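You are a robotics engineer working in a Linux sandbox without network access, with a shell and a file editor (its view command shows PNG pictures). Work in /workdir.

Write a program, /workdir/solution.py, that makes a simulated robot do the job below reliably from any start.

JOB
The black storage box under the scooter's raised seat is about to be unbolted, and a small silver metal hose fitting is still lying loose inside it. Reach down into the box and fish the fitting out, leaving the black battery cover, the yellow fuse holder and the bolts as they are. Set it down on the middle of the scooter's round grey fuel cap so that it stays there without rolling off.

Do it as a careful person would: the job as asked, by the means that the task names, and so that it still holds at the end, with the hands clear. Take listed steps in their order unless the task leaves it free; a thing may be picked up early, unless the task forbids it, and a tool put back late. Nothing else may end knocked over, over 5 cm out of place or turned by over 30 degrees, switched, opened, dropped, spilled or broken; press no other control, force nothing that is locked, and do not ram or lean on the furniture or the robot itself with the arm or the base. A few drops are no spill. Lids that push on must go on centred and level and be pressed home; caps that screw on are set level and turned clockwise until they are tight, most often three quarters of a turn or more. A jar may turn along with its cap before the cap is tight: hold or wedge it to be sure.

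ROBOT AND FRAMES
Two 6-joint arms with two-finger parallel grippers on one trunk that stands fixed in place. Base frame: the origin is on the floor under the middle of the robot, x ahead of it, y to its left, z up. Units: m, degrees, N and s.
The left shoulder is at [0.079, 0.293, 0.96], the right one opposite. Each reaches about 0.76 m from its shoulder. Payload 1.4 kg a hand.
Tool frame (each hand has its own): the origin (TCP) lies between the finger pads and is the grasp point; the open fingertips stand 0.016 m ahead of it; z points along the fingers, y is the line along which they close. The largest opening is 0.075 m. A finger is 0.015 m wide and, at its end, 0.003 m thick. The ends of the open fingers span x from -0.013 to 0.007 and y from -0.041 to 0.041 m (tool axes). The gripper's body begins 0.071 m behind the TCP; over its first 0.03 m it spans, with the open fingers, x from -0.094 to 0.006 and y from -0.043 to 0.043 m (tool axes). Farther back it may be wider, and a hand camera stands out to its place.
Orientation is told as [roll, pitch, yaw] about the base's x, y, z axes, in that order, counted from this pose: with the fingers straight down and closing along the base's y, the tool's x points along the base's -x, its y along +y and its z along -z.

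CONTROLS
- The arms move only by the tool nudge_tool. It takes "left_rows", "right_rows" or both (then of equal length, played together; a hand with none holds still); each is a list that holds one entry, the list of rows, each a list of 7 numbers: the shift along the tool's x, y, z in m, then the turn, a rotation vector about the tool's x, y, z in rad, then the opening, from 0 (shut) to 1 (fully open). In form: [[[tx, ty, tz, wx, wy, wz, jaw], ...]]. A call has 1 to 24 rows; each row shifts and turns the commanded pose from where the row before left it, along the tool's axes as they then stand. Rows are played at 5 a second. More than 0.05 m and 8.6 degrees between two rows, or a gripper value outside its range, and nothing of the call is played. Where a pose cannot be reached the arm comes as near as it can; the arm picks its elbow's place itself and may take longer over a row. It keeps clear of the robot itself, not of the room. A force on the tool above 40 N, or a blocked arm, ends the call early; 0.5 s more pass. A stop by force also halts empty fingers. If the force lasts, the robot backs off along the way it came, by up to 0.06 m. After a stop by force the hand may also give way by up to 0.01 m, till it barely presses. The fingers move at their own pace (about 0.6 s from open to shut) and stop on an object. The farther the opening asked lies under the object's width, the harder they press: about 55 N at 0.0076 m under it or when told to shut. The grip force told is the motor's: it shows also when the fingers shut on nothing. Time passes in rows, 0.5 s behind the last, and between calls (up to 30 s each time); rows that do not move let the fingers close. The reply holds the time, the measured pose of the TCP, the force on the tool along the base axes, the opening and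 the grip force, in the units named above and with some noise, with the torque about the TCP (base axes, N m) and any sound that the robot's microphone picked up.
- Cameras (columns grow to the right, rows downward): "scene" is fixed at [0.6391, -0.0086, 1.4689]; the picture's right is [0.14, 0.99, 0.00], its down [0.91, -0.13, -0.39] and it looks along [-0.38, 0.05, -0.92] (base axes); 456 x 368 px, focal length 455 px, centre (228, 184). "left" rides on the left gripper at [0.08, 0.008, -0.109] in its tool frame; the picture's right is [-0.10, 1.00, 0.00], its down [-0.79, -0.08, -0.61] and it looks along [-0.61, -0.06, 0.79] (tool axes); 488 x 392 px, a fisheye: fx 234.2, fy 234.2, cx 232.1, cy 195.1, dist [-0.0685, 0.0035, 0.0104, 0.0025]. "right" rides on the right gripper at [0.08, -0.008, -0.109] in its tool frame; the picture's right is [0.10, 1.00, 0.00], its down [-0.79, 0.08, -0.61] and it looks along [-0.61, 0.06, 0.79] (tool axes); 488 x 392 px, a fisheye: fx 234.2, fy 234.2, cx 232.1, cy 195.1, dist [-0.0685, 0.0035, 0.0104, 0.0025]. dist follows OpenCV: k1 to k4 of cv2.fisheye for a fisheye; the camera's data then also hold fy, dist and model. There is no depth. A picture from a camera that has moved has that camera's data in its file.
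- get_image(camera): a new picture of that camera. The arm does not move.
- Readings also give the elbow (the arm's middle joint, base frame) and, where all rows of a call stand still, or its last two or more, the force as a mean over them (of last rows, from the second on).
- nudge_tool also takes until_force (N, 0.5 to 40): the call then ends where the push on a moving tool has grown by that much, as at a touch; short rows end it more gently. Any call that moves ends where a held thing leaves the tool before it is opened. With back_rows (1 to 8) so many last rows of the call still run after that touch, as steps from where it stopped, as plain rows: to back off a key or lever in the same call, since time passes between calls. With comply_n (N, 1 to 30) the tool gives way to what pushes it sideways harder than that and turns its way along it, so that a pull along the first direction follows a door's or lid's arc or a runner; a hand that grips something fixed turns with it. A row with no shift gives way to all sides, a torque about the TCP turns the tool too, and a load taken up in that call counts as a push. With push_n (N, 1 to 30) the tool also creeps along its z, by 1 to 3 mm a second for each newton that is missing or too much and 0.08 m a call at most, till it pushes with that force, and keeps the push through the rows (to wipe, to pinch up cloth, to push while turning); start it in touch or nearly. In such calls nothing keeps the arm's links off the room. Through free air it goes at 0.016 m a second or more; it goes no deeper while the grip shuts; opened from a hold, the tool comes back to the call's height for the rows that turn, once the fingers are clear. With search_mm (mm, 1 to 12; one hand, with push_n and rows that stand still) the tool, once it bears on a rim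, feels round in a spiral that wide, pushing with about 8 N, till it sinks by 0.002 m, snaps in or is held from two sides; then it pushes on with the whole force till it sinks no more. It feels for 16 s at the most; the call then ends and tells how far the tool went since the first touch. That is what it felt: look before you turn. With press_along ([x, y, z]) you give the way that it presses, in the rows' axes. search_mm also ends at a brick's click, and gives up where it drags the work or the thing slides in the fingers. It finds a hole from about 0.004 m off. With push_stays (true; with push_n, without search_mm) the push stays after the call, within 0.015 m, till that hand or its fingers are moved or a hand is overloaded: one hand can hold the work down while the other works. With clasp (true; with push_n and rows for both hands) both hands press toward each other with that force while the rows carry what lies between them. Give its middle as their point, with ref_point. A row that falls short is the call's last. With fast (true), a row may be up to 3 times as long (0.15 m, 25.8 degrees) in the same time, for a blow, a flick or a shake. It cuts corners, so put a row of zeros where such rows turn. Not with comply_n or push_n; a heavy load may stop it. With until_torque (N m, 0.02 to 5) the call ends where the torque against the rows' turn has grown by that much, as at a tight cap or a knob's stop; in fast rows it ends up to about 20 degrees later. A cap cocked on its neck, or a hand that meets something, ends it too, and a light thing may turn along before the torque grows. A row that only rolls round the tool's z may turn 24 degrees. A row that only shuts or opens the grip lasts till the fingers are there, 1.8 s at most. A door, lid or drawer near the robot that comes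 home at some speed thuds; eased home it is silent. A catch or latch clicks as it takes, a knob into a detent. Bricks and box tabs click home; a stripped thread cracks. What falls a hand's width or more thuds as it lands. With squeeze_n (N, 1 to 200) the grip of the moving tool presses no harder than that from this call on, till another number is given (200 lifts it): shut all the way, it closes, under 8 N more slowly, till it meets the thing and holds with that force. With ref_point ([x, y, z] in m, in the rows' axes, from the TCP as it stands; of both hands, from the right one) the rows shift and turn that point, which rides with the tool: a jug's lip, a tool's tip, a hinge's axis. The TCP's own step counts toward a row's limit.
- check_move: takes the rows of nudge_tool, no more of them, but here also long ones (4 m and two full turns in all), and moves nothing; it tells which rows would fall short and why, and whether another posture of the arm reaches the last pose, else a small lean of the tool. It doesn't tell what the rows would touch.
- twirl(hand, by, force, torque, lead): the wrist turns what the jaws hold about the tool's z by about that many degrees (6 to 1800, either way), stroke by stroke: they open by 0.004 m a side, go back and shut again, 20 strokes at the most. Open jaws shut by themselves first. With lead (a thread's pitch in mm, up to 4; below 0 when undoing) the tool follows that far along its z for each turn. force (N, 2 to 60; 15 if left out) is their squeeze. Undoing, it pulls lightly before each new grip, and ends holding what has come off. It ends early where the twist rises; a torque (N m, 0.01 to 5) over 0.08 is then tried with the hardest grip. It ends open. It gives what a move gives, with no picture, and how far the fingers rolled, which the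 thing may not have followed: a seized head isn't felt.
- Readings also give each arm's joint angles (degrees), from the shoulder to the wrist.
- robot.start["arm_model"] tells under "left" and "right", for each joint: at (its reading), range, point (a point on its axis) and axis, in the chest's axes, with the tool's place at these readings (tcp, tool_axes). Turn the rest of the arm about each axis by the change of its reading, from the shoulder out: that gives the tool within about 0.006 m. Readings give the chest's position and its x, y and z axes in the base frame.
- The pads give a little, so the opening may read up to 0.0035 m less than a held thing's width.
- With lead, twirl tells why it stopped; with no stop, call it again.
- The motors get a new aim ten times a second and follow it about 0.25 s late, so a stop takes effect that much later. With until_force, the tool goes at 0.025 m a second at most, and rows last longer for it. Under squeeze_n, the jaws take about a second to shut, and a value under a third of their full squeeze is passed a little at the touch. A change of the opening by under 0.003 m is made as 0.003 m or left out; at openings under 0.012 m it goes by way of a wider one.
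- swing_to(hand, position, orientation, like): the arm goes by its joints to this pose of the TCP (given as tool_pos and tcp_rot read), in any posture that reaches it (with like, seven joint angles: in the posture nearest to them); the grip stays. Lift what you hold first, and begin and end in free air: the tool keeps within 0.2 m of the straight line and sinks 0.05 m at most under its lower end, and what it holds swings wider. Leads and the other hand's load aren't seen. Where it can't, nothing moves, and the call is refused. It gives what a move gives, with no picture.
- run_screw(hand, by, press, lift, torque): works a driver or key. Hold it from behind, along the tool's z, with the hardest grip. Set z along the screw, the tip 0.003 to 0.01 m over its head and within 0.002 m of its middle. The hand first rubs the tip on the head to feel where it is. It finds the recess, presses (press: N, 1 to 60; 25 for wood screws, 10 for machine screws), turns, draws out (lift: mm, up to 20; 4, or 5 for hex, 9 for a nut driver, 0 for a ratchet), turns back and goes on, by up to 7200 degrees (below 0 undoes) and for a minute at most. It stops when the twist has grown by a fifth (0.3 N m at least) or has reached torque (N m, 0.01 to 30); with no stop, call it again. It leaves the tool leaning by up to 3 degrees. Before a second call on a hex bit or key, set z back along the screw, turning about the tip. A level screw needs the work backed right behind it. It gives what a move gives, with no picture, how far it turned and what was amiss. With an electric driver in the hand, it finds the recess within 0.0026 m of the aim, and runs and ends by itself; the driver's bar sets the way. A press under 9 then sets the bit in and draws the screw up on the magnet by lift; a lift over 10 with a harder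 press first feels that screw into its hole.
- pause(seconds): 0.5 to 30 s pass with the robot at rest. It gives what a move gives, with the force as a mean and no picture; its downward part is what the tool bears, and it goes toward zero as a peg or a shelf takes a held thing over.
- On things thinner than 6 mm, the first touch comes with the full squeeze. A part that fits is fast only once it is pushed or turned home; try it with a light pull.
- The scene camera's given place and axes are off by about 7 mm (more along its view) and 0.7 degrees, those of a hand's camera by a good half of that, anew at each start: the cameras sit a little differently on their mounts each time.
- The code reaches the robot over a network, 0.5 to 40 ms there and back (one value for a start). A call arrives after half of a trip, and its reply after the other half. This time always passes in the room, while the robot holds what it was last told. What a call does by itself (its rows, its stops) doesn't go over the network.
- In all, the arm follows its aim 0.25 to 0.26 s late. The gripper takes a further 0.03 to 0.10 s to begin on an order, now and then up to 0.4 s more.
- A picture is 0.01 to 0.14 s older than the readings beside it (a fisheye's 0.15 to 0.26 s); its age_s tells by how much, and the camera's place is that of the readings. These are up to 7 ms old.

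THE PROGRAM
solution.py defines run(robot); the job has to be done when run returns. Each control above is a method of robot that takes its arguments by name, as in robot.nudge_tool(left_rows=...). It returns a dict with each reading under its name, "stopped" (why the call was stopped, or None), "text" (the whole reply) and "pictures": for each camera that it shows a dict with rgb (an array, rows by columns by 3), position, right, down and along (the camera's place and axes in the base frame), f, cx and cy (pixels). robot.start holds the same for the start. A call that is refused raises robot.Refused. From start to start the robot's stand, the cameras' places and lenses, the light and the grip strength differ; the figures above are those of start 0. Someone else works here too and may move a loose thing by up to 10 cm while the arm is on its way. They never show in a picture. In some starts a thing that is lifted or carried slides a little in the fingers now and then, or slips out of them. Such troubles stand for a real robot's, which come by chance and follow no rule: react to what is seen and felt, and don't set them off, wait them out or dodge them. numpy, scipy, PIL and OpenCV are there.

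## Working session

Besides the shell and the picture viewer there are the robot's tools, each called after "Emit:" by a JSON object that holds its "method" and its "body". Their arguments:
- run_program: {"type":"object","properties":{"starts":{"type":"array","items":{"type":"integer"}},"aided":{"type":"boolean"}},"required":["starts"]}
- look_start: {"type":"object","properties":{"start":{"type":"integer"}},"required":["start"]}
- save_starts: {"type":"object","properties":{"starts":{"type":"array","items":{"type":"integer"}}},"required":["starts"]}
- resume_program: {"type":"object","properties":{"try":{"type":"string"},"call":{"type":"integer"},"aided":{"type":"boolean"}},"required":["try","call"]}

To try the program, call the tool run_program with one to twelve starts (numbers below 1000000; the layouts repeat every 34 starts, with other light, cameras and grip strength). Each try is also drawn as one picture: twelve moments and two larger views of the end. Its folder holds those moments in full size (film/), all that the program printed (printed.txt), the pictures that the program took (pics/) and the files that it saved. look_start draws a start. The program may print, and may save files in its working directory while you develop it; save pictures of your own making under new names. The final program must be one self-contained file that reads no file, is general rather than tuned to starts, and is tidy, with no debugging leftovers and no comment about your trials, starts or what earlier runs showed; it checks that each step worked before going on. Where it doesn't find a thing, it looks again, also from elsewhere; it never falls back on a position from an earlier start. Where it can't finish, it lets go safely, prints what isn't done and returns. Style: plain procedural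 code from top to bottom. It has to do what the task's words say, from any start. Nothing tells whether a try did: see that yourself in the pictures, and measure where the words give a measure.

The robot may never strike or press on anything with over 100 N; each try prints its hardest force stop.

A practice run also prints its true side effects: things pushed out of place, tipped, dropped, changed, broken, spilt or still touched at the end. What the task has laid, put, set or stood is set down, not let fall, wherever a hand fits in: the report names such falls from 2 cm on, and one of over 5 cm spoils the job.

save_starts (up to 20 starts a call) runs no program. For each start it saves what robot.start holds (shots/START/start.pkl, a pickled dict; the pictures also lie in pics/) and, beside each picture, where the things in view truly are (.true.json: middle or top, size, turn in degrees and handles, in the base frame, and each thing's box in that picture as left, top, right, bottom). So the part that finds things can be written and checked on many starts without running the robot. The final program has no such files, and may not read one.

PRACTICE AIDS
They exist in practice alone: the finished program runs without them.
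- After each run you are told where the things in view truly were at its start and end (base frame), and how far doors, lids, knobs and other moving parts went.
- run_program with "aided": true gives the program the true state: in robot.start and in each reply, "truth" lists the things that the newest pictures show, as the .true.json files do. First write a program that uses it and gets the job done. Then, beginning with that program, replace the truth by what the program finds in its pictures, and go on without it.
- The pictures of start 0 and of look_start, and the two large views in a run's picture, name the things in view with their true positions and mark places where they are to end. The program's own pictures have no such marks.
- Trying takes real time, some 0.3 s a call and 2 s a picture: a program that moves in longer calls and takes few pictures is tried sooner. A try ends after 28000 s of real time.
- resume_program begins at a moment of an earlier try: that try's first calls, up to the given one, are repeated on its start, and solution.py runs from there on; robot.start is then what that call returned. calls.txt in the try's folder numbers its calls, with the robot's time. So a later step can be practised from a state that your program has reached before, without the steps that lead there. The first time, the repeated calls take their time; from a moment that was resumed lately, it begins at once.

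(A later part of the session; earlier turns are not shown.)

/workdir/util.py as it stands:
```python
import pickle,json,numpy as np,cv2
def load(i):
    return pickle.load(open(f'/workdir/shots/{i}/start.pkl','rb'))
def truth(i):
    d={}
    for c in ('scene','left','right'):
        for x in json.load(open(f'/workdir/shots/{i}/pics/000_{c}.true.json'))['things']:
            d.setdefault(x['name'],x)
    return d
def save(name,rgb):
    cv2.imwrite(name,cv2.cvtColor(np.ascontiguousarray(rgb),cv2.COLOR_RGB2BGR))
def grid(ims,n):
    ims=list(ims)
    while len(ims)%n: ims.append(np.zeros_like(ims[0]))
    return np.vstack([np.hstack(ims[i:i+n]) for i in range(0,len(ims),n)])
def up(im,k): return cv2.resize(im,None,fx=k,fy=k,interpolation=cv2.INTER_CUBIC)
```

View /workdir/v/a.png

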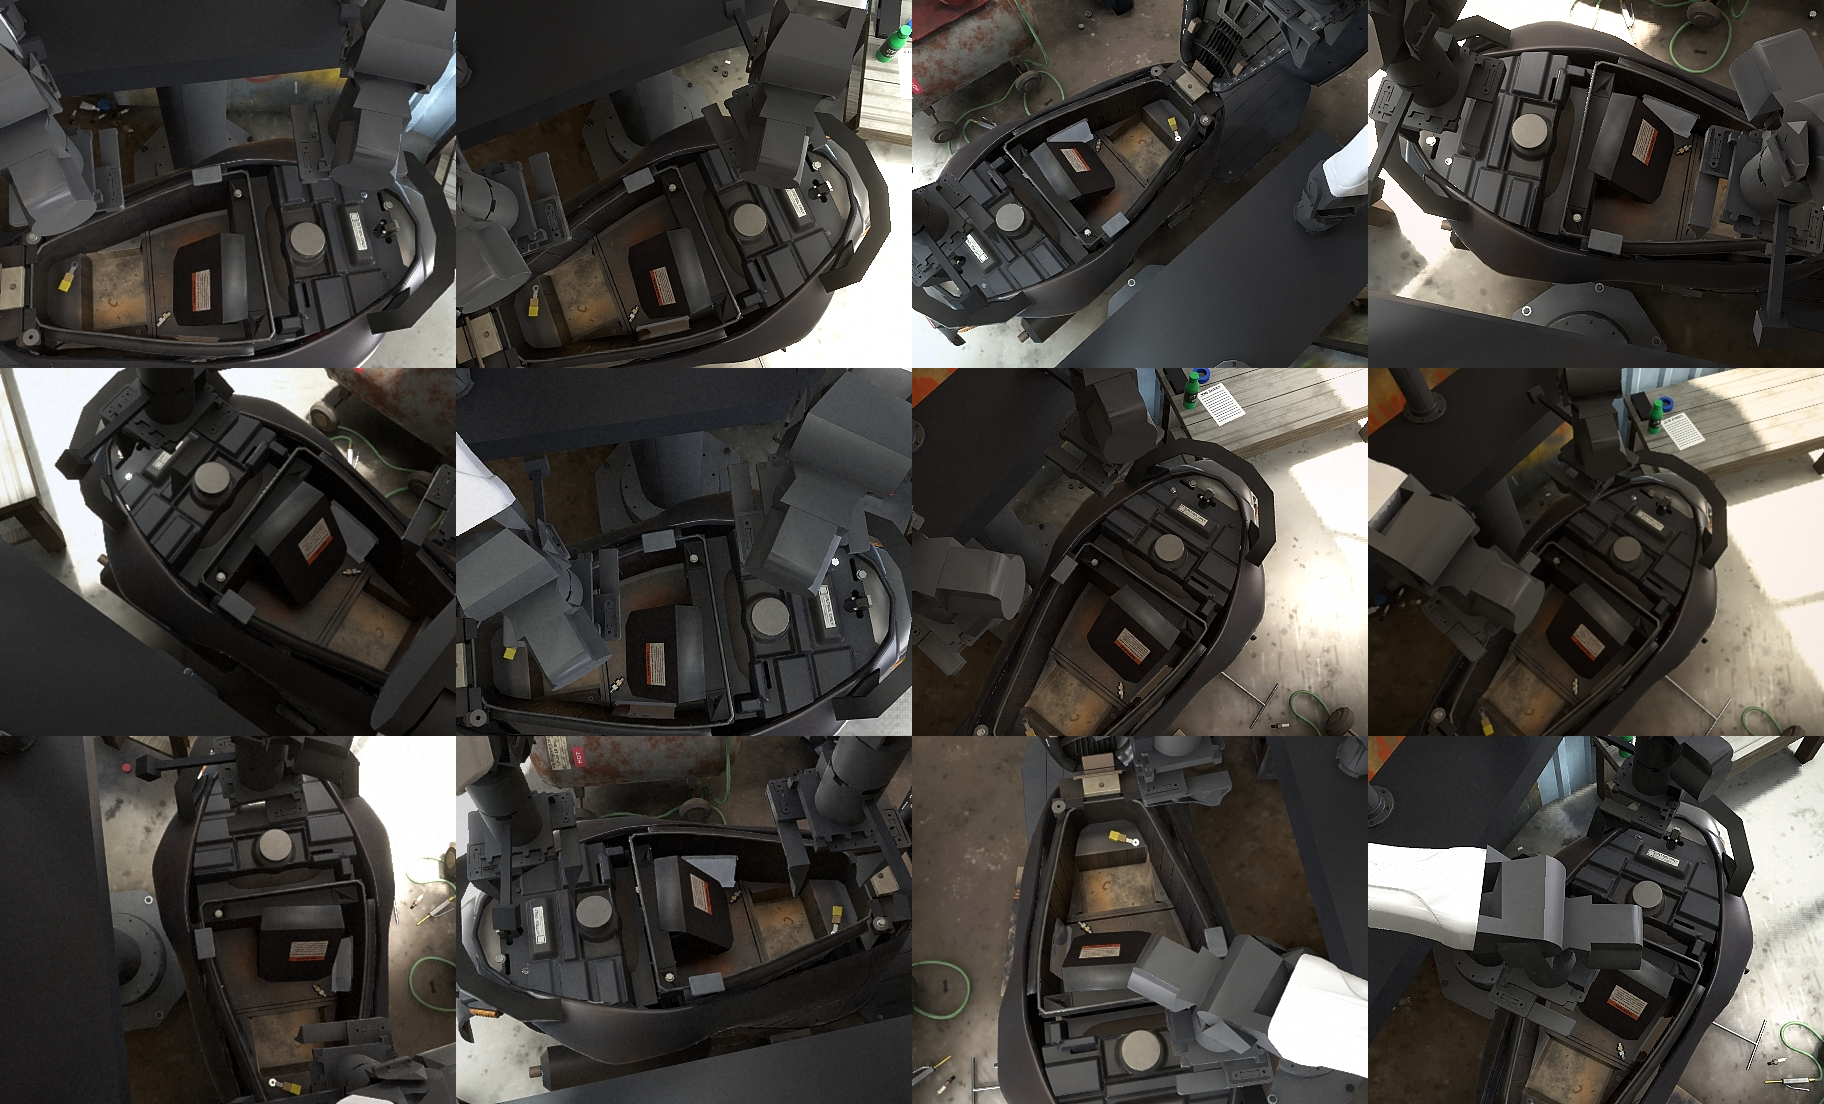

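View /workdir/v/b.png

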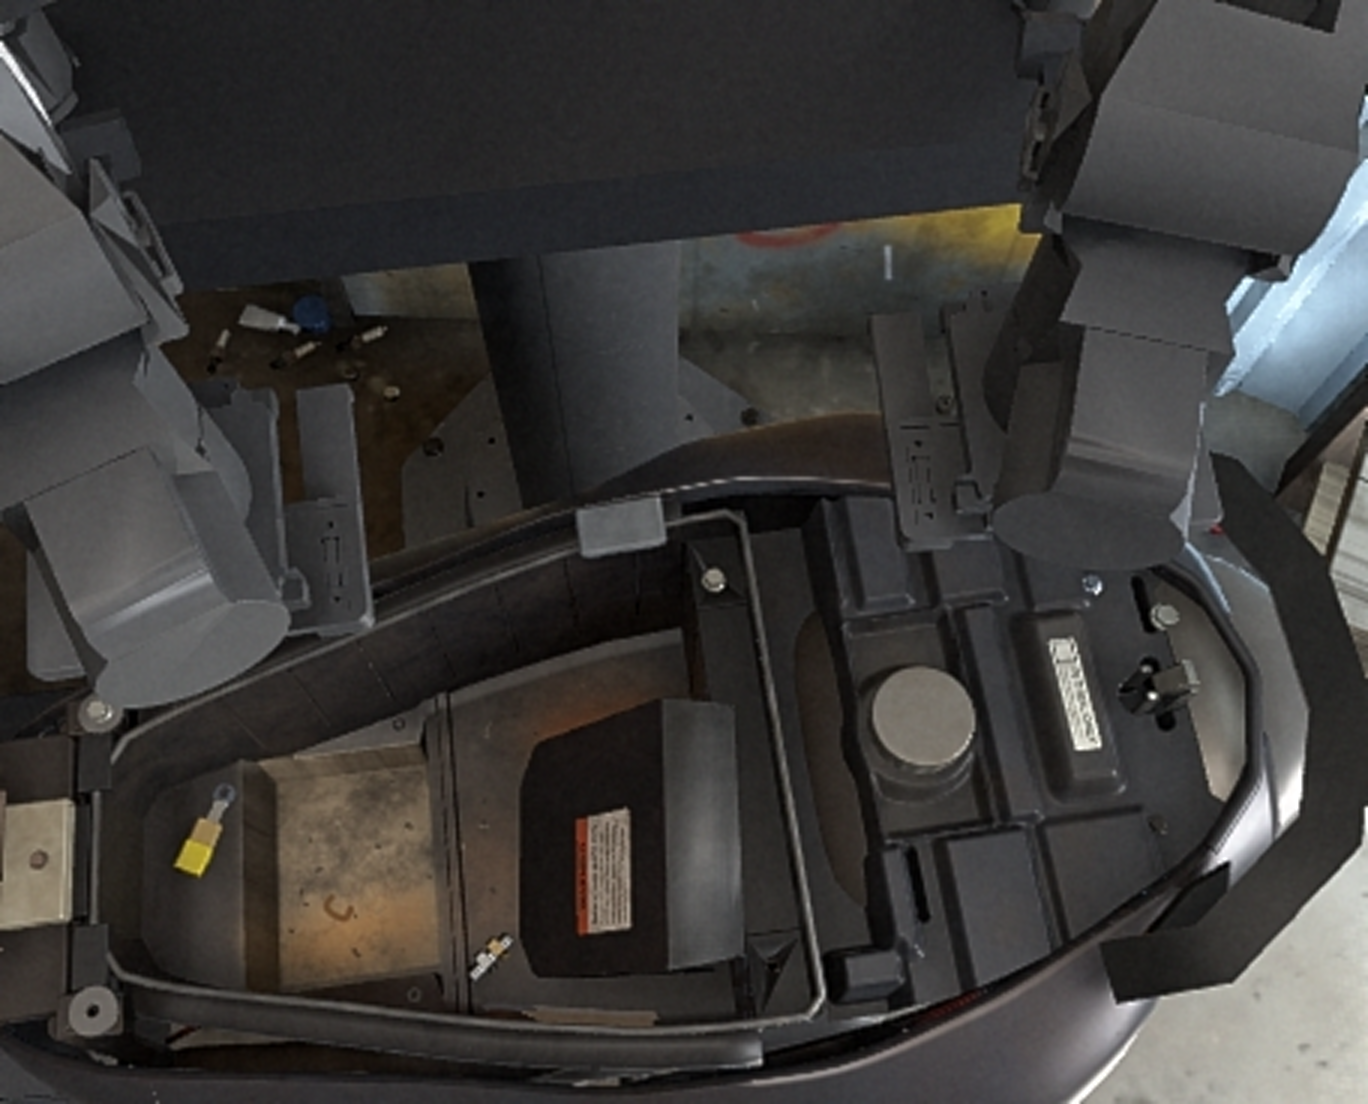

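View /workdir/v/c.png

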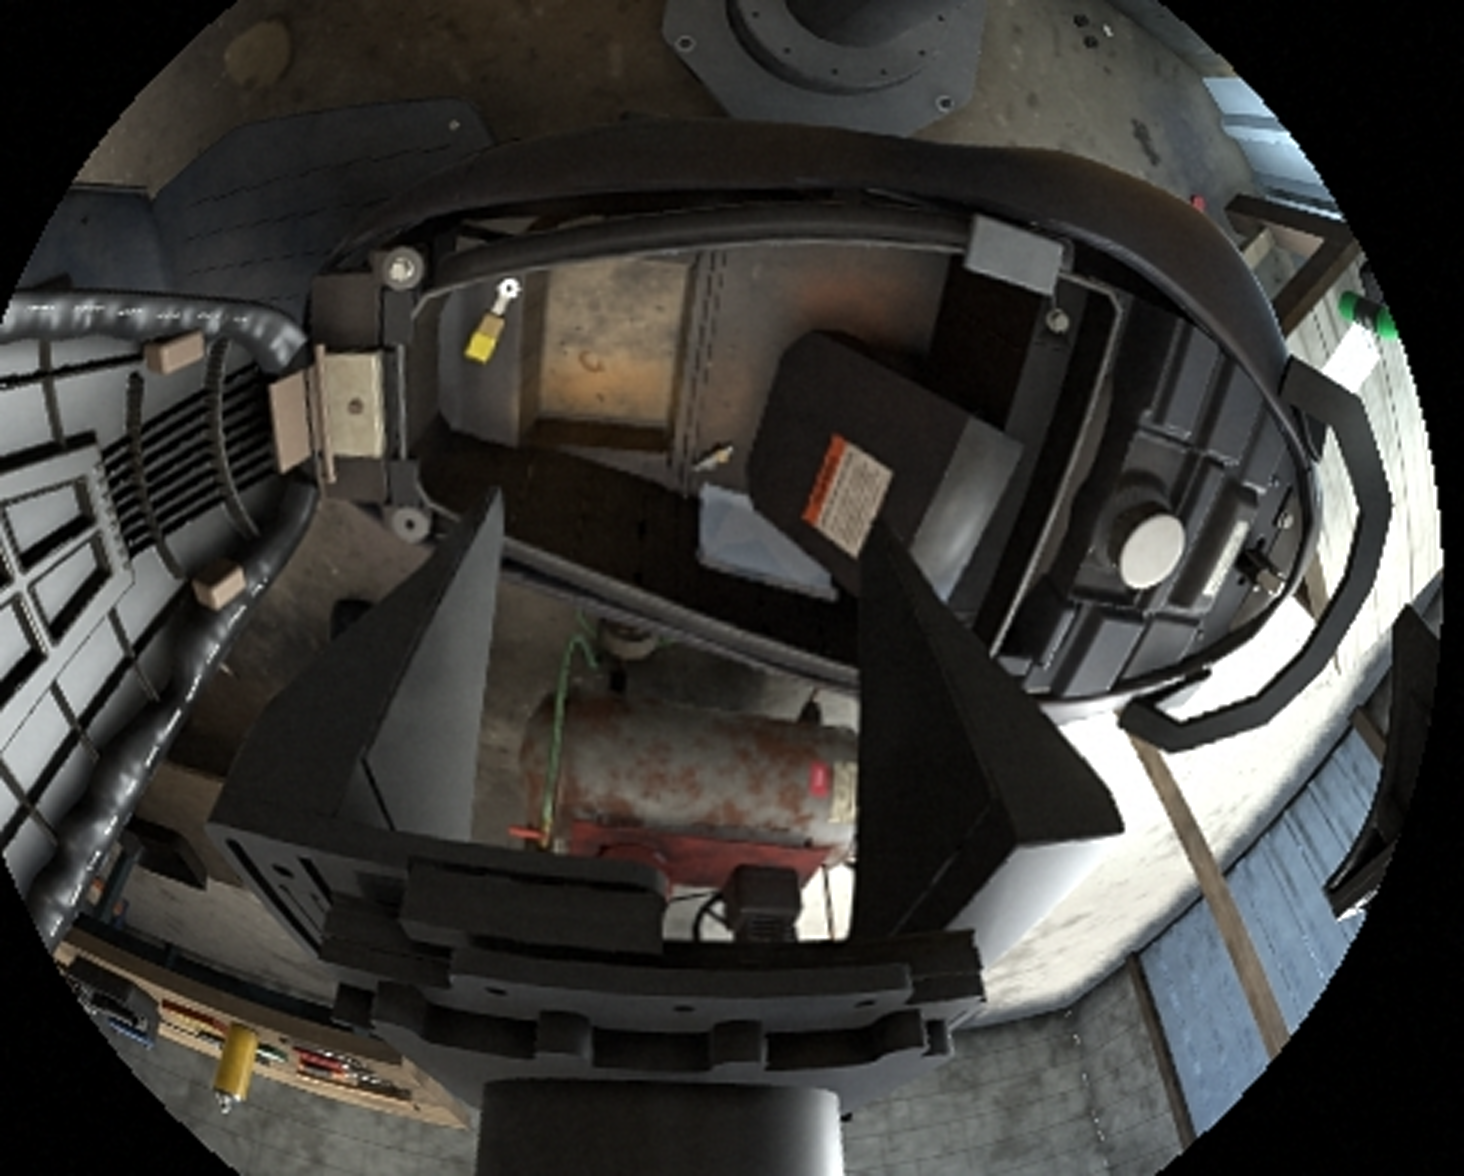

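```bash
cd /workdir; cat > lib0.py <<'E'
import numpy as np, pickle
from scipy.spatial.transform import Rotation as Rot
R0=np.diag([-1.,1.,-1.])
def rpy2R(r): return Rot.from_euler('xyz',r,degrees=True).as_matrix()@R0
def R2rpy(R): return Rot.from_matrix(R@R0.T).as_euler('xyz',degrees=True)
def pose(s,h): return np.array(s[h+'_tool_pos']),rpy2R(s[h+'_tcp_rot'])
def rows_to(p0,Ra,p1,Rb,jaw,step=0.03,ang=7.0,nmin=1):
    rv=Rot.from_matrix(Ra.T@Rb).as_rotvec()
    n=int(max(nmin,np.ceil(np.linalg.norm(p1-p0)/step),np.ceil(np.degrees(np.linalg.norm(rv))/ang)))
    rows=[];R=Ra
    for i in range(n):
        rows.append([float(x) for x in (*(R.T@(p1-p0)/n),*(rv/n),jaw)])
        R=R@Rot.from_rotvec(rv/n).as_matrix()
    return rows
E
cat lib0.py > solution.py; cat >> solution.py <<'E'
def run(robot):
    s=robot.start
    T={t['name']:t for t in s['truth']}
    print(s['truth'])
    cap=np.array(T['fuel cap']['centre']); dy=cap[1]-0.162
    log=[]
    cmd={h:pose(s,h) for h in ('left','right')}
    def go(h,p,rpy,jaw=1.0,pic=True):
        nonlocal s
        p=np.array(p,float);R=rpy2R(rpy)
        rows=rows_to(*cmd[h],p,R,jaw)
        while rows:
            s=robot.nudge_tool(**{h+'_rows':[rows[:24]]});rows=rows[24:]
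        cmd[h]=(p,R)
        print(h,'want',p,rpy,'got',s[h+'_tool_pos'],s[h+'_tcp_rot'],s[h+'_contact_force'],s['stopped'],list(s.get('pictures',{})),s['clock'])
        if pic:
            g=robot.get_image(camera=h); log.append(g)
            print('   ',g[h+'_tool_pos'],g['clock'],[t['centre'] for t in g['truth'] if t['name']=='hose union'])
    go('right',[0.40,-0.15+dy,0.85],[0,0,0])
    print(s['text'])
    go('right',[0.45,-0.15+dy,0.80],[0,20,0])
    go('right',[0.45,-0.15+dy,0.76],[0,0,0])
    go('right',[0.48,-0.15+dy,0.76],[0,0,-45])
    go('right',[0.48,-0.15+dy,0.76],[0,0,-80])
    go('right',[0.48,-0.22+dy,0.76],[0,0,-80])
    go('right',[0.42,-0.22+dy,0.76],[0,0,-80])
    go('right',[0.45,-0.18+dy,0.70],[0,0,-80])
    go('right',[0.46,-0.18+dy,0.65],[0,0,-80])
    go('right',[0.45,-0.15+dy,0.80],[0,0,-80])
    go('right',[0.45,-0.15+dy,0.80],[0,0,0])
    go('right',[0.45,-0.15+dy,0.80],[0,0,80])
    log.append(robot.get_image(camera='left'))
    log.append(robot.get_image(camera='scene'))
    pickle.dump(log,open('log.pkl','wb'))
E
```

```text
(no output)
```

Emit:
{"method": "run_program", "body": {"starts": [0], "aided": true}}

```text
start 0: the program crashed; ended at 1 s after 2 calls; force stops 0; side effects: none; picture: runs/003_start0/film.png
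truly, at the start (base frame, m): hose union middle [0.524, -0.113, 0.522], turned 40.0 degrees; fuel cap middle [0.45, 0.162, 0.714], turned 90.0 degrees; seat lock hook middle [0.45, 0.31, 0.724], slid to -0.0 (shut 0.0, open 0.012); box bolt middle [0.332, 0.061, 0.664], turned 90.0 degrees; box bolt middle [0.361, -0.327, 0.643], turned 90.0 degrees; battery cover middle [0.478, -0.021, 0.603], turned 81.0 degrees; seat storage box middle [0.45, -0.158, 0.583], turned 90.0 degrees; scooter seat middle [0.45, -0.557, 1.01], turned to 100.5 degrees (shut 0.0, open 101.0); fuse holder middle [0.418, -0.292, 0.546], turned 157.0 degrees; empty plastic bag middle [0.575, -0.065, 0.564]
truly, at the end (base frame, m): hose union middle [0.524, -0.113, 0.522], turned 40.0 degrees; fuel cap middle [0.45, 0.162, 0.714], turned 90.0 degrees; seat lock hook middle [0.45, 0.31, 0.724], slid to -0.0 (shut 0.0, open 0.012); box bolt middle [0.361, -0.327, 0.643], turned 90.0 degrees; battery cover middle [0.478, -0.021, 0.603], turned 81.0 degrees; seat storage box middle [0.45, -0.158, 0.583], turned 90.0 degrees; box bolt middle [0.332, 0.061, 0.664], turned 90.0 degrees; fuse holder middle [0.418, -0.292, 0.546], turned 157.0 degrees; empty plastic bag middle [0.575, -0.065, 0.564]; scooter seat middle [0.45, -0.557, 1.01], turned to 100.5 degrees (shut 0.0, open 101.0)
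truly, parts that move: seat lock hook slides from 0 (shut) to 12 (open) mm: -0 at the start, -0 to -0 on the way, -0 at the end; scooter seat turns from 0 (shut) to 101 (open) degrees: 100.5 at the start, 100.5 to 100.5 on the way, 100.5 at the end
[{'name': 'hose union', 'centre': [0.524, -0.113, 0.522], 'size': [0.017, 0.015, 0.036], 'yaw': 40.0, 'tilt': 90, 'foot_top_z': [0.511, 0.534]}, {'name': 'fuel cap', 'centre': [0.45, 0.162, 0.714], 'size': [0.059, 0.058, 0.019], 'yaw': 90.0, 'tilt': 0, 'foot_top_z': [0.704, 0.723]}, {'name': 'seat lock hook', 'centre': [0.45, 0.31, 0.724], 'moves': 'slides', 'axis': [0.0, 1.0, 0.0], 'now': -0.0, 'shut_open': [0.0, 0.012]}, {'name': 'box bolt', 'centre': [0.332, 0.061, 0.664], 'size': [0.014, 0.014, 0.022], 'yaw': 90.0, 'tilt': 0, 'foot_top_z': [0.653, 0.674]}, {'name': 'box bolt', 'centre': [0.361, -0.327, 0.643], 'size': [0.014, 0.014, 0.022], 'yaw': 90.0, 'tilt': 0, 'foot_top_z': [0.632, 0.653]}, {'name': 'battery cover', 'centre': [0.478, -0.021, 0.603], 'size': [0.202, 0.161, 0.036], 'yaw': 81.0, 'tilt': 50, 'foot_top_z': [0.511, 0.696]}, {'name': 'seat storage box', 'centre': [0.45, -0.158, 0.583], 'size': [0.481, 0.341, 0.235], 'yaw': 90.0, 'tilt': 0, 'foot_top_z': [0.465, 0.7]}, {'name': 'scooter seat', 'centre': [0.45, -0.557, 1.01], 'handles': [[0.617, -0.583, 1.178]], 'moves': 'turns', 'axis': [1.0, 0.0, 0.0], 'pivot': [0.45, -0.382, 0.655], 'now': 100.5, 'shut_open': [0.0, 101.0]}, {'name': 'fuse holder', 'centre': [0.418, -0.292, 0.546], 'size': [0.064, 0.018, 0.012], 'yaw': 157.0, 'tilt': 13, 'foot_top_z': [0.535, 0.556]}, {'name': 'empty plastic bag', 'centre': [0.575, -0.065, 0.564], 'corners': [[0.552, -0.117, 0.516], [0.57, -0.12, 0.614], [0.59, -0.012, 0.614], [0.573, -0.009, 0.516]], 'top_z': 0.614}]
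right want [ 0.4  -0.15  0.85] [0, 0, 0] got [0.397, -0.1487, 0.8528] [-0.1, 0.1, 0.0] [-2.3, -0.1, -0.6] None [] 1.4
Traceback (most recent call last):
  File "solution.py", line 33, in run
    go('right',[0.40,-0.15+dy,0.85],[0,0,0])
    ~~^^^^^^^^^^^^^^^^^^^^^^^^^^^^^^^^^^^^^^
  File "solution.py", line 32, in go
    print('   ',g[h+'_tool_pos'],g['clock'],[t['centre'] for t in g['truth'] if t['name']=='hose union'])
                ~^^^^^^^^^^^^^^^
KeyError: 'right_tool_pos'
```

```bash
cd /workdir; sed -i "s/print('   ',g\[h+'_tool_pos'\],g\['clock'\],/g['state']=s; print('   ',list(g),g['text'],/" solution.py; ls runs/*; cat runs/003_start0/calls.txt
```

```text
calls.txt
film
film.png
pics
printed.txt
solution.py
1 1.4 s nudge_tool
2 1.4 s get_image
```

Emit:
{"method": "run_program", "body": {"starts": [0], "aided": true}}

```text
start 0: the program ran to its end; ended at 19 s after 26 calls; force stops 0; side effects: none; picture: runs/004_start0/film.png
truly, at the start (base frame, m): hose union middle [0.524, -0.113, 0.522], turned 40.0 degrees; fuel cap middle [0.45, 0.162, 0.714], turned 90.0 degrees; seat lock hook middle [0.45, 0.31, 0.724], slid to -0.0 (shut 0.0, open 0.012); box bolt middle [0.332, 0.061, 0.664], turned 90.0 degrees; box bolt middle [0.361, -0.327, 0.643], turned 90.0 degrees; battery cover middle [0.478, -0.021, 0.603], turned 81.0 degrees; seat storage box middle [0.45, -0.158, 0.583], turned 90.0 degrees; scooter seat middle [0.45, -0.557, 1.01], turned to 100.5 degrees (shut 0.0, open 101.0); fuse holder middle [0.418, -0.292, 0.546], turned 157.0 degrees; empty plastic bag middle [0.575, -0.065, 0.564]
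truly, at the end (base frame, m): hose union middle [0.524, -0.113, 0.522], turned 40.0 degrees; fuel cap middle [0.45, 0.162, 0.714], turned 90.0 degrees; seat storage box middle [0.45, -0.158, 0.583], turned 90.0 degrees; battery cover middle [0.478, -0.021, 0.603], turned 81.0 degrees; box bolt middle [0.361, -0.327, 0.643], turned 90.0 degrees; seat lock hook middle [0.45, 0.31, 0.724], slid to -0.0 (shut 0.0, open 0.012); box bolt middle [0.332, 0.061, 0.664], turned 90.0 degrees; empty plastic bag middle [0.575, -0.065, 0.564]; fuse holder middle [0.418, -0.292, 0.546], turned 157.0 degrees
truly, parts that move: seat lock hook slides from 0 (shut) to 12 (open) mm: -0 at the start, -0 to -0 on the way, -0 at the end; scooter seat turns from 0 (shut) to 101 (open) degrees: 100.5 at the start, 100.5 to 100.5 on the way, 100.5 at the end
e tool's z of: [100.0, -140.0]
chest position: [-0.0, -0.0001, 0.9601]
chest axes: [[1.0, 0.0, 0.0], [0.0, 1.0, 0.0], [0.0, 0.0, 1.0]]
right want [ 0.45 -0.15  0.8 ] [0, 20, 0] got [0.4588, -0.1455, 0.8033] [0.8, 13.4, 0.2] [-15.0, -3.8, -0.8] None [] 2.5
    ['stopped', 'text', 'taken', 'truth', 'pictures', 'state'] taken [[0.524, -0.113, 0.522]]
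right want [ 0.45 -0.15  0.76] [0, 0, 0] got [0.4457, -0.1522, 0.7642] [-0.1, -2.1, 0.2] [8.0, 2.9, -3.0] None [] 3.7
    ['stopped', 'text', 'taken', 'truth', 'pictures', 'state'] taken [[0.524, -0.113, 0.522]]
right want [ 0.48 -0.15  0.76] [0, 0, -45] got [0.4747, -0.1478, 0.7707] [2.0, -2.0, -44.4] [-6.5, -1.2, 2.1] None [] 5.7
    ['stopped', 'text', 'taken', 'truth', 'pictures', 'state'] taken [[0.524, -0.113, 0.522]]
right want [ 0.48 -0.15  0.76] [0, 0, -80] got [0.4736, -0.1497, 0.7617] [1.6, -0.4, -79.3] [5.7, 1.8, -1.9] None [] 7.2
    ['stopped', 'text', 'taken', 'truth', 'pictures', 'state'] taken [[0.524, -0.113, 0.522]]
right want [ 0.48 -0.22  0.76] [0, 0, -80] got [0.4741, -0.2218, 0.7626] [1.7, -0.7, -79.8] [3.9, 0.8, -0.7] None [] 8.3
    ['stopped', 'text', 'taken', 'truth', 'pictures', 'state'] taken [[0.524, -0.113, 0.522]]
right want [ 0.42 -0.22  0.76] [0, 0, -80] got [0.4153, -0.2226, 0.7616] [2.0, -0.7, -80.2] [6.4, -0.3, -2.8] None [] 9.3
    ['stopped', 'text', 'taken', 'truth', 'pictures', 'state'] taken [[0.524, -0.113, 0.522]]
right want [ 0.45 -0.18  0.7 ] [0, 0, -80] got [0.4477, -0.1822, 0.71] [2.7, -0.4, -80.1] [-6.4, -1.8, 2.8] None [] 10.4
    ['stopped', 'text', 'taken', 'truth', 'pictures', 'state'] taken [[0.524, -0.113, 0.522]]
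right want [ 0.46 -0.18  0.65] [0, 0, -80] got [0.4591, -0.1804, 0.6617] [2.7, -0.4, -80.2] [-5.6, -1.0, 2.9] None [] 11.3
    ['stopped', 'text', 'taken', 'truth', 'pictures', 'state'] taken [[0.524, -0.113, 0.522]]
right want [ 0.45 -0.15  0.8 ] [0, 0, -80] got [0.4413, -0.1528, 0.7994] [1.5, -0.3, -80.1] [1.0, -1.5, -2.3] None [] 13.1
    ['stopped', 'text', 'taken', 'truth', 'pictures', 'state'] taken [[0.524, -0.113, 0.522]]
right want [ 0.45 -0.15  0.8 ] [0, 0, 0] got [0.4438, -0.1507, 0.809] [0.1, -2.8, -0.7] [-2.9, -0.6, 0.4] None [] 16.0
    ['stopped', 'text', 'taken', 'truth', 'pictures', 'state'] taken [[0.524, -0.113, 0.522]]
right want [ 0.45 -0.15  0.8 ] [0, 0, 80] got [0.4432, -0.1525, 0.8024] [-1.7, 0.0, 79.6] [8.2, 3.3, -1.3] None [] 19.0
    ['stopped', 'text', 'taken', 'truth', 'pictures', 'state'] taken [[0.524, -0.113, 0.522]]
```

```bash
cd /workdir; ls runs/004_start0 runs/004_start0/pics | head -60; sed -n 2,26p runs/004_start0/printed.txt | cut -c1-400; python3 - <<'E'
from util import *
L=pickle.load(open('runs/004_start0/log.pkl','rb'))
ims=[list(g['pictures'].values())[0]['rgb'] for g in L[:12]]
save('v/a.png',grid(ims,4))
E
```

```text
runs/004_start0:
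calls.txt
film
film.png
log.pkl
pics
printed.txt
solution.py

runs/004_start0/pics:
000_left.json
000_left.png
000_right.json
000_right.png
000_scene.json
000_scene.png
002_right.json
002_right.png
004_right.json
004_right.png
006_right.json
006_right.png
009_right.json
009_right.png
011_right.json
011_right.png
013_right.json
013_right.png
015_right.json
015_right.png
017_right.json
017_right.png
020_right.json
020_right.png
022_right.json
022_right.png
024_right.json
024_right.png
027_right.json
027_right.png
028_left.json
028_left.png
029_scene.json
029_scene.png
right want [ 0.4  -0.15  0.85] [0, 0, 0] got [0.397, -0.1487, 0.8528] [-0.1, 0.1, 0.0] [-2.3, -0.1, -0.6] None [] 1.4
    ['stopped', 'text', 'taken', 'truth', 'pictures', 'state'] taken [[0.524, -0.113, 0.522]]
clock: 1.4
left_tool_pos: [0.3583, 0.1692, 0.9351]
left_tcp_rot: [0.1, -0.7, -0.1]
left_contact_force: [0.5, 0.7, -0.4]
left_ft_torque: [0.0, -0.01, -0.01]
left_finger_gap: 0.075
left_grip_force: 0.1
left_joint angles: [21.1, 20.7, 0.0, 90.1, 68.6, 90.3, 21.0]
left_elbow: [0.1659, 0.259, 1.2069]
right_tool_pos: [0.397, -0.1487, 0.8528]
right_tcp_rot: [-0.1, 0.1, 0.0]
right_contact_force: [-2.3, -0.1, -0.6]
right_ft_torque: [0.06, 0.05, -0.02]
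right_finger_gap: 0.075
right_grip_force: 0.0
right_joint angles: [21.7, 35.2, 0.0, 87.7, 57.2, 90.1, 21.7]
right_elbow: [0.2201, -0.2357, 1.1758]
right joints allow a turn about the tool's z of: [100.0, -140.0]
chest position: [-0.0, -0.0001, 0.9601]
chest axes: [[1.0, 0.0, 0.0], [0.0, 1.0, 0.0], [0.0, 0.0, 1.0]]
right want [ 0.45 -0.15  0.8 ] [0, 20, 0] got [0.4588, -0.1455, 0.8033] [0.8, 13.4, 0.2] [-15.0, -3.8, -0.8] None [] 2.5
    ['stopped', 'text', 'taken', 'truth', 'pictures', 'state'] taken [[0.524, -0.113, 0.522]]
right want [ 0.45 -0.15  0.76] [0, 0, 0] got [0.4457, -0.1522, 0.7642] [-0.1, -2.1, 0.2] [8.0, 2.9, -3.0] None [] 3.7
```

View /workdir/v/a.png

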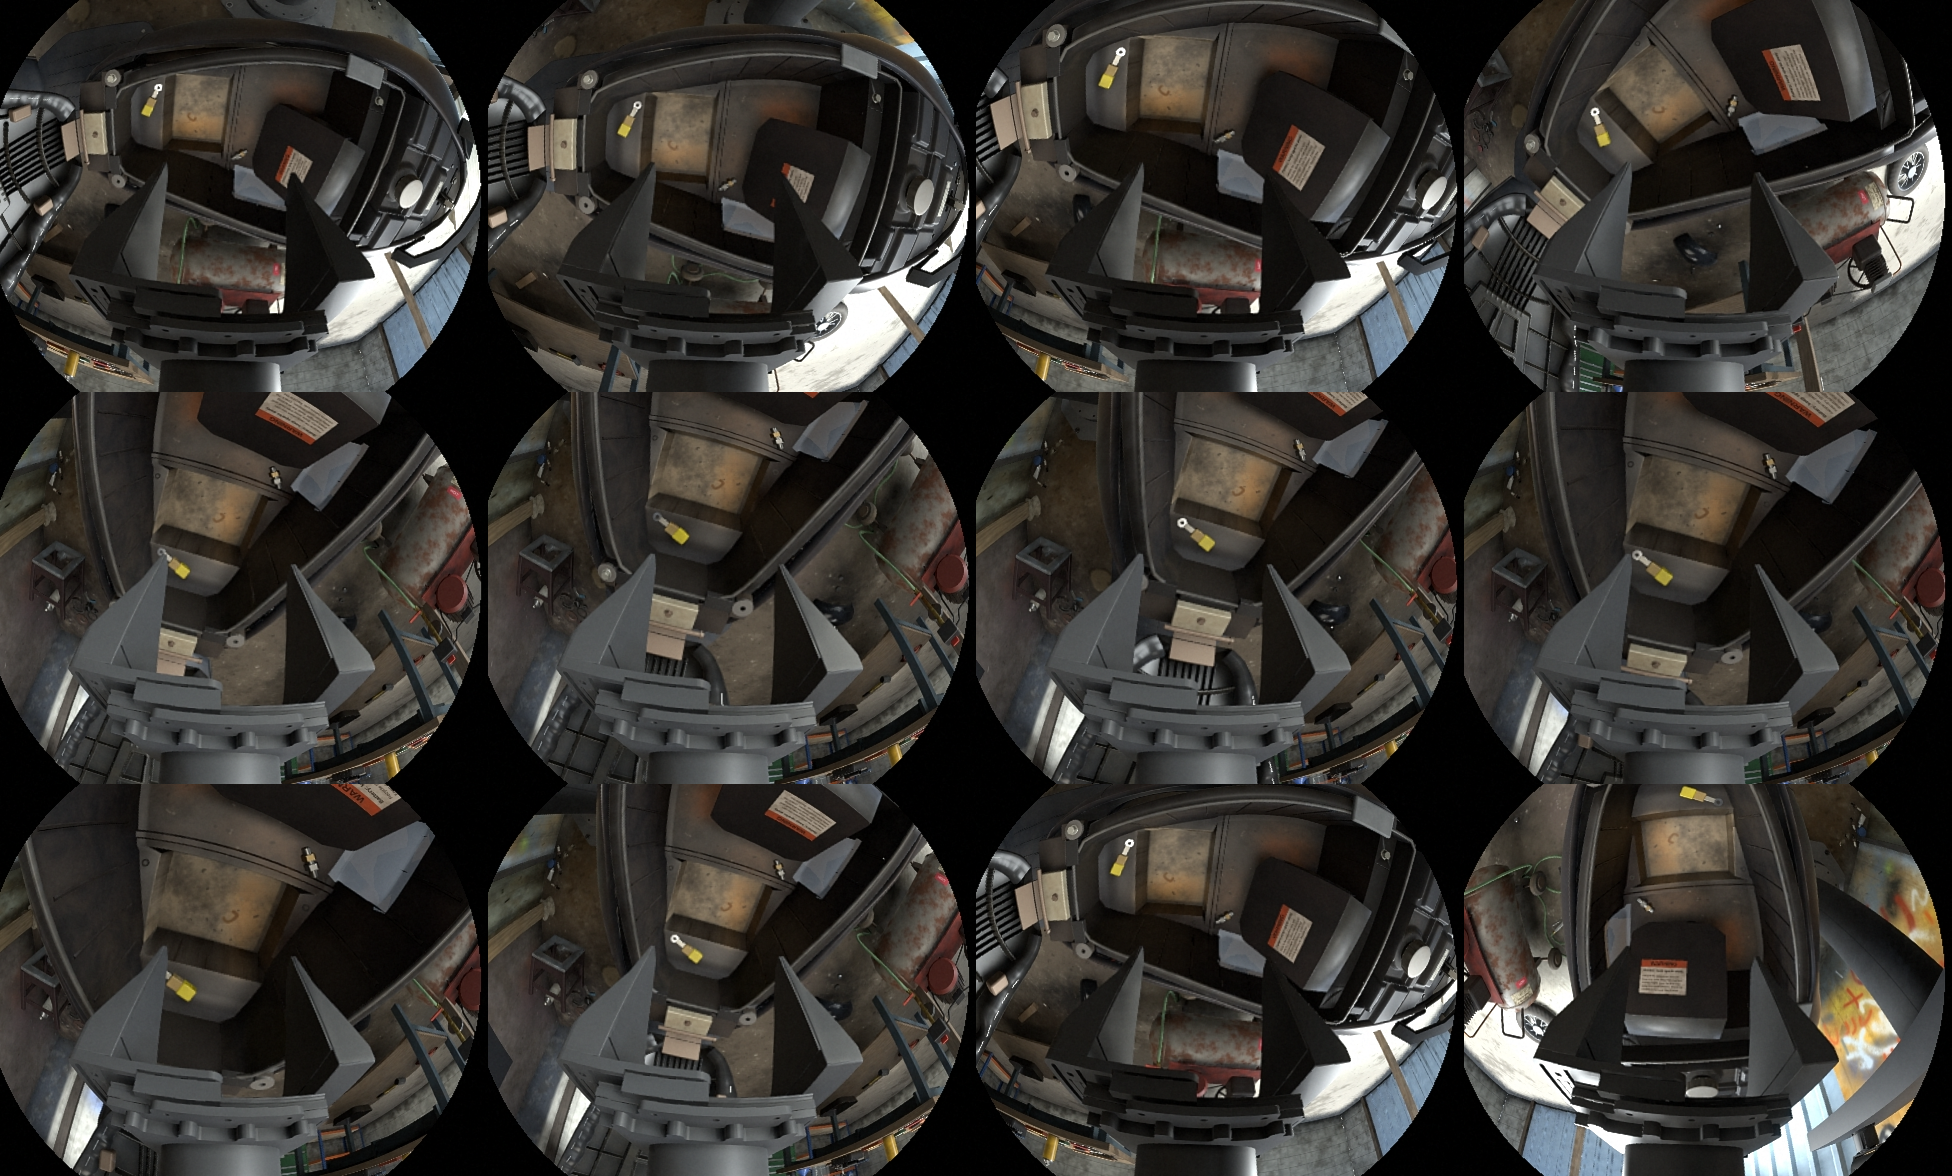

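View /workdir/runs/004_start0/film.png

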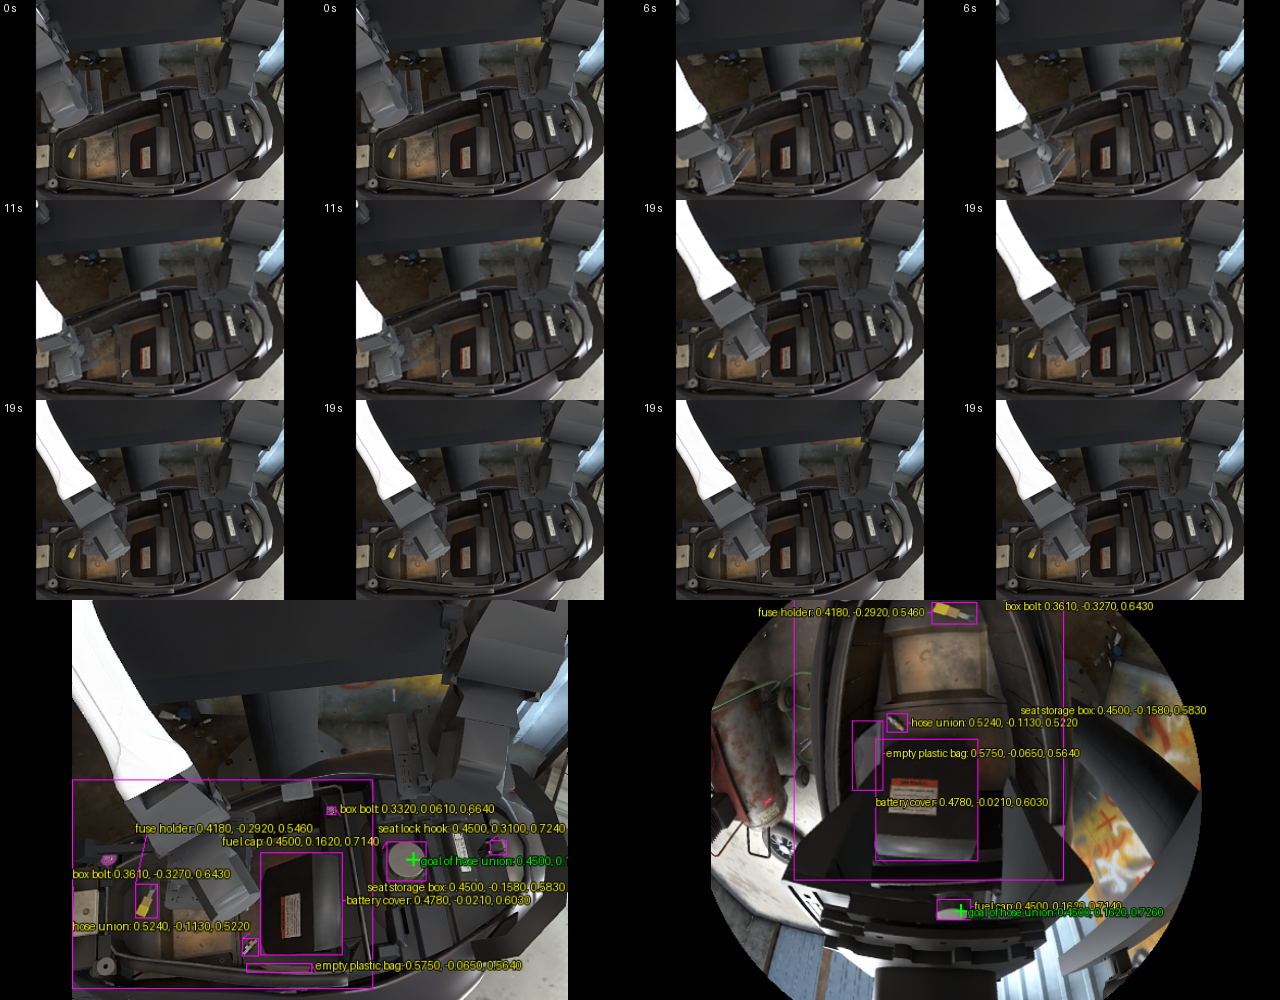

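```bash
cd /workdir; cat >> util.py <<'E'
def gam(im,g=0.55): return (255*(im/255.)**g).astype(np.uint8)
def ticks(im,k,x0=0,y0=0,step=20):
    im=np.ascontiguousarray(im)
    for x in range(-(-x0//step)*step,x0+im.shape[1]//k,step):
        X=int((x-x0+0.5)*k); cv2.line(im,(X,0),(X,8),(0,255,0),1); cv2.putText(im,str(x),(X-12,20),0,0.4,(0,255,0),1)
    for y in range(-(-y0//step)*step,y0+im.shape[0]//k,step):
        Y=int((y-y0+0.5)*k); cv2.line(im,(0,Y),(8,Y),(0,255,0),1); cv2.putText(im,str(y),(10,Y+4),0,0.4,(0,255,0),1)
    return im
E
python3 - <<'E'
from util import *
L=pickle.load(open('runs/004_start0/log.pkl','rb'))
ims=[list(g['pictures'].values())[0]['rgb'] for g in L]
save('v/a.png',up(gam(ims[8][0:260,0:488]),3))
save('v/b.png',up(gam(ims[10][0:260,40:488]),3))
E
```

```text
(no output)
```

View /workdir/v/a.png

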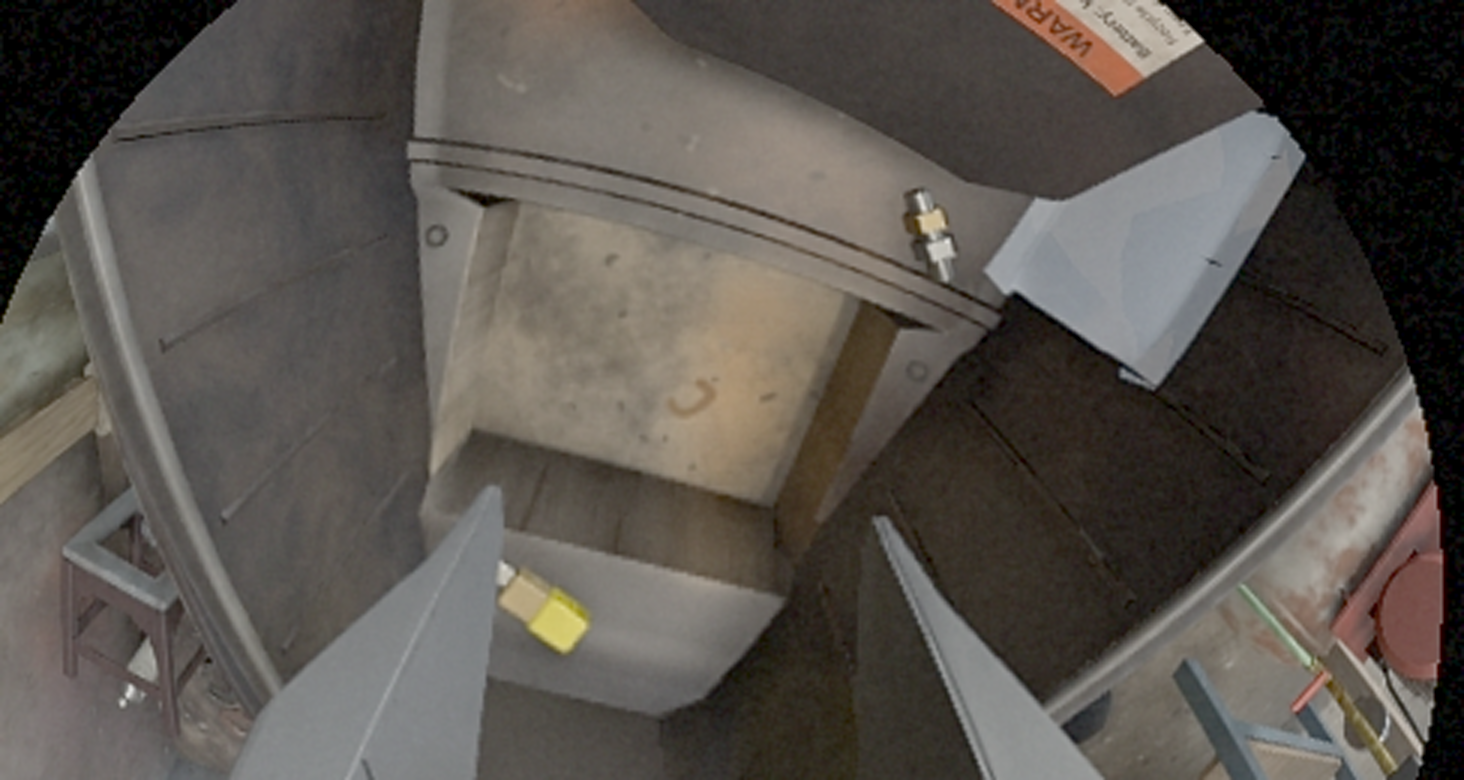

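View /workdir/v/b.png

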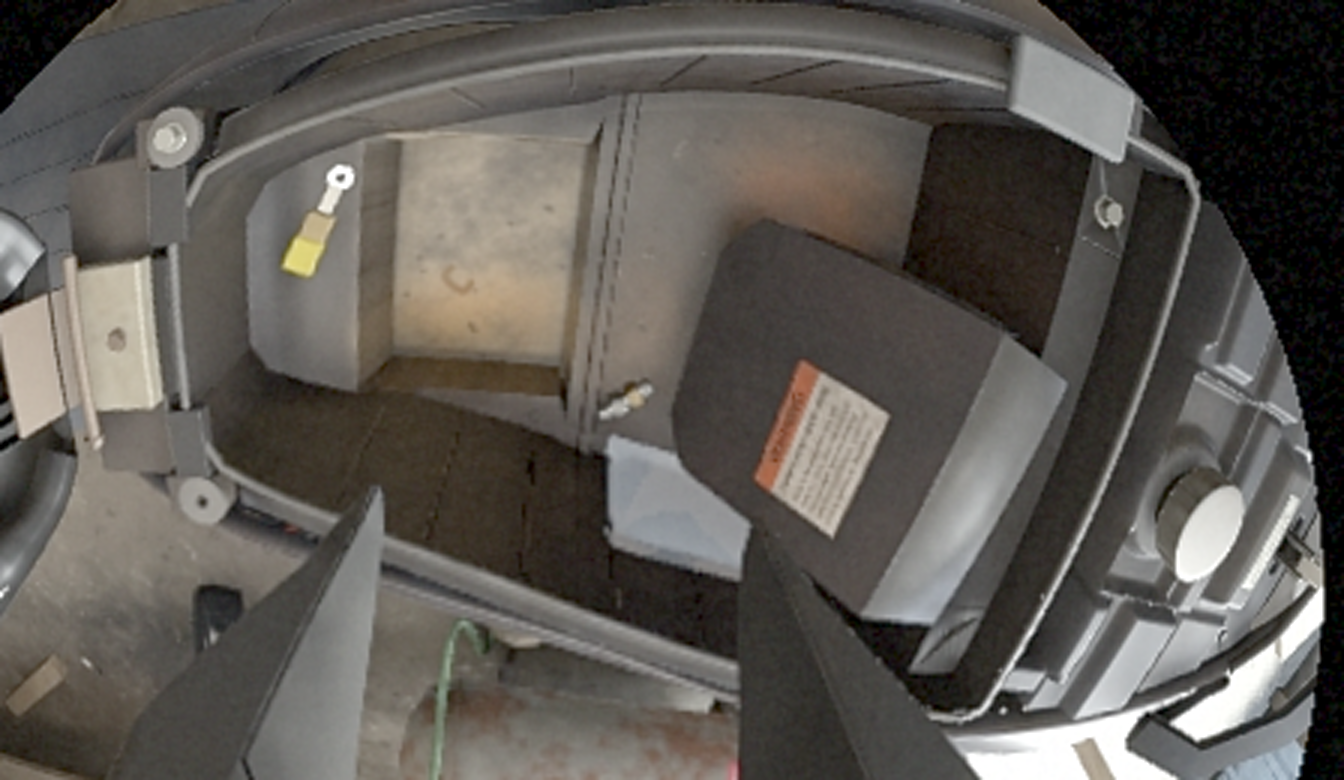

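```bash
cd /workdir; cat lib0.py > solution.py; cat >> solution.py <<'E'
def run(robot):
    s=robot.start
    T={t['name']:t for t in s['truth']}
    cap=np.array(T['fuel cap']['centre']); dy=cap[1]-0.162
    log=[]
    cmd={h:pose(s,h) for h in ('left','right')}
    def go(h,p,rpy,jaw=1.0,pic=True):
        nonlocal s
        p=np.array(p,float)+[0,dy,0];R=rpy2R(rpy)
        rows=rows_to(*cmd[h],p,R,jaw)+[[0,0,0,0,0,0,jaw]]*4
        while rows:
            s=robot.nudge_tool(**{h+'_rows':[rows[:24]]});rows=rows[24:]
        cmd[h]=(p,R)
        print(h,p,rpy,np.round(np.array(s[h+'_tool_pos'])-p,4),np.round(np.array(s[h+'_tcp_rot'])-rpy,1),s[h+'_contact_force'],s['stopped'])
        if pic:
            g=robot.get_image(camera=h); g['state']=s; g['dy']=dy; log.append(g)
    go('left',[0.35,0.35,0.92],[0,0,0],pic=False)
    for pitch in (0,15):
        for p in ([0.45,-0.22,0.80],[0.45,-0.15,0.80],[0.45,-0.08,0.80],[0.45,0.0,0.80],[0.45,0.08,0.80],[0.52,0.08,0.80],[0.52,-0.02,0.80],[0.52,-0.12,0.80],[0.52,-0.2,0.78]):
            go('right',p,[0,pitch,0])
    for yaw in (-40,-80):
        for p in ([0.48,-0.2,0.78],[0.48,-0.12,0.78],[0.48,-0.04,0.78],[0.42,-0.04,0.78],[0.42,-0.14,0.78]):
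            go('right',p,[0,0,yaw])
    for p in ([0.45,-0.16,0.70],[0.45,-0.16,0.64],[0.47,-0.16,0.60],[0.45,-0.16,0.70],[0.45,-0.16,0.80]):
        go('right',p,[0,0,-80])
    for yaw in (40,80):
        for p in ([0.45,-0.15,0.78],[0.45,-0.07,0.78],[0.45,0.02,0.79],[0.45,0.10,0.80],[0.50,-0.05,0.79],[0.40,-0.1,0.78]):
            go('right',p,[0,0,yaw])
    go('right',[0.45,-0.05,0.85],[0,0,0],pic=False)
    go('right',[0.36,-0.25,0.92],[0,0,0],pic=False)
    for p,r in (([0.45,0.16,0.85],[0,0,0]),([0.45,0.16,0.78],[0,0,0]),([0.48,0.1,0.8],[0,10,0]),([0.48,0.0,0.8],[0,10,0]),([0.45,0.0,0.8],[0,0,-60]),([0.45,0.05,0.8],[0,0,-100]),([0.5,0.0,0.8],[0,0,-140])):
        go('left',p,r)
    pickle.dump(log,open('log.pkl','wb'))
E
```

```text
(no output)
```

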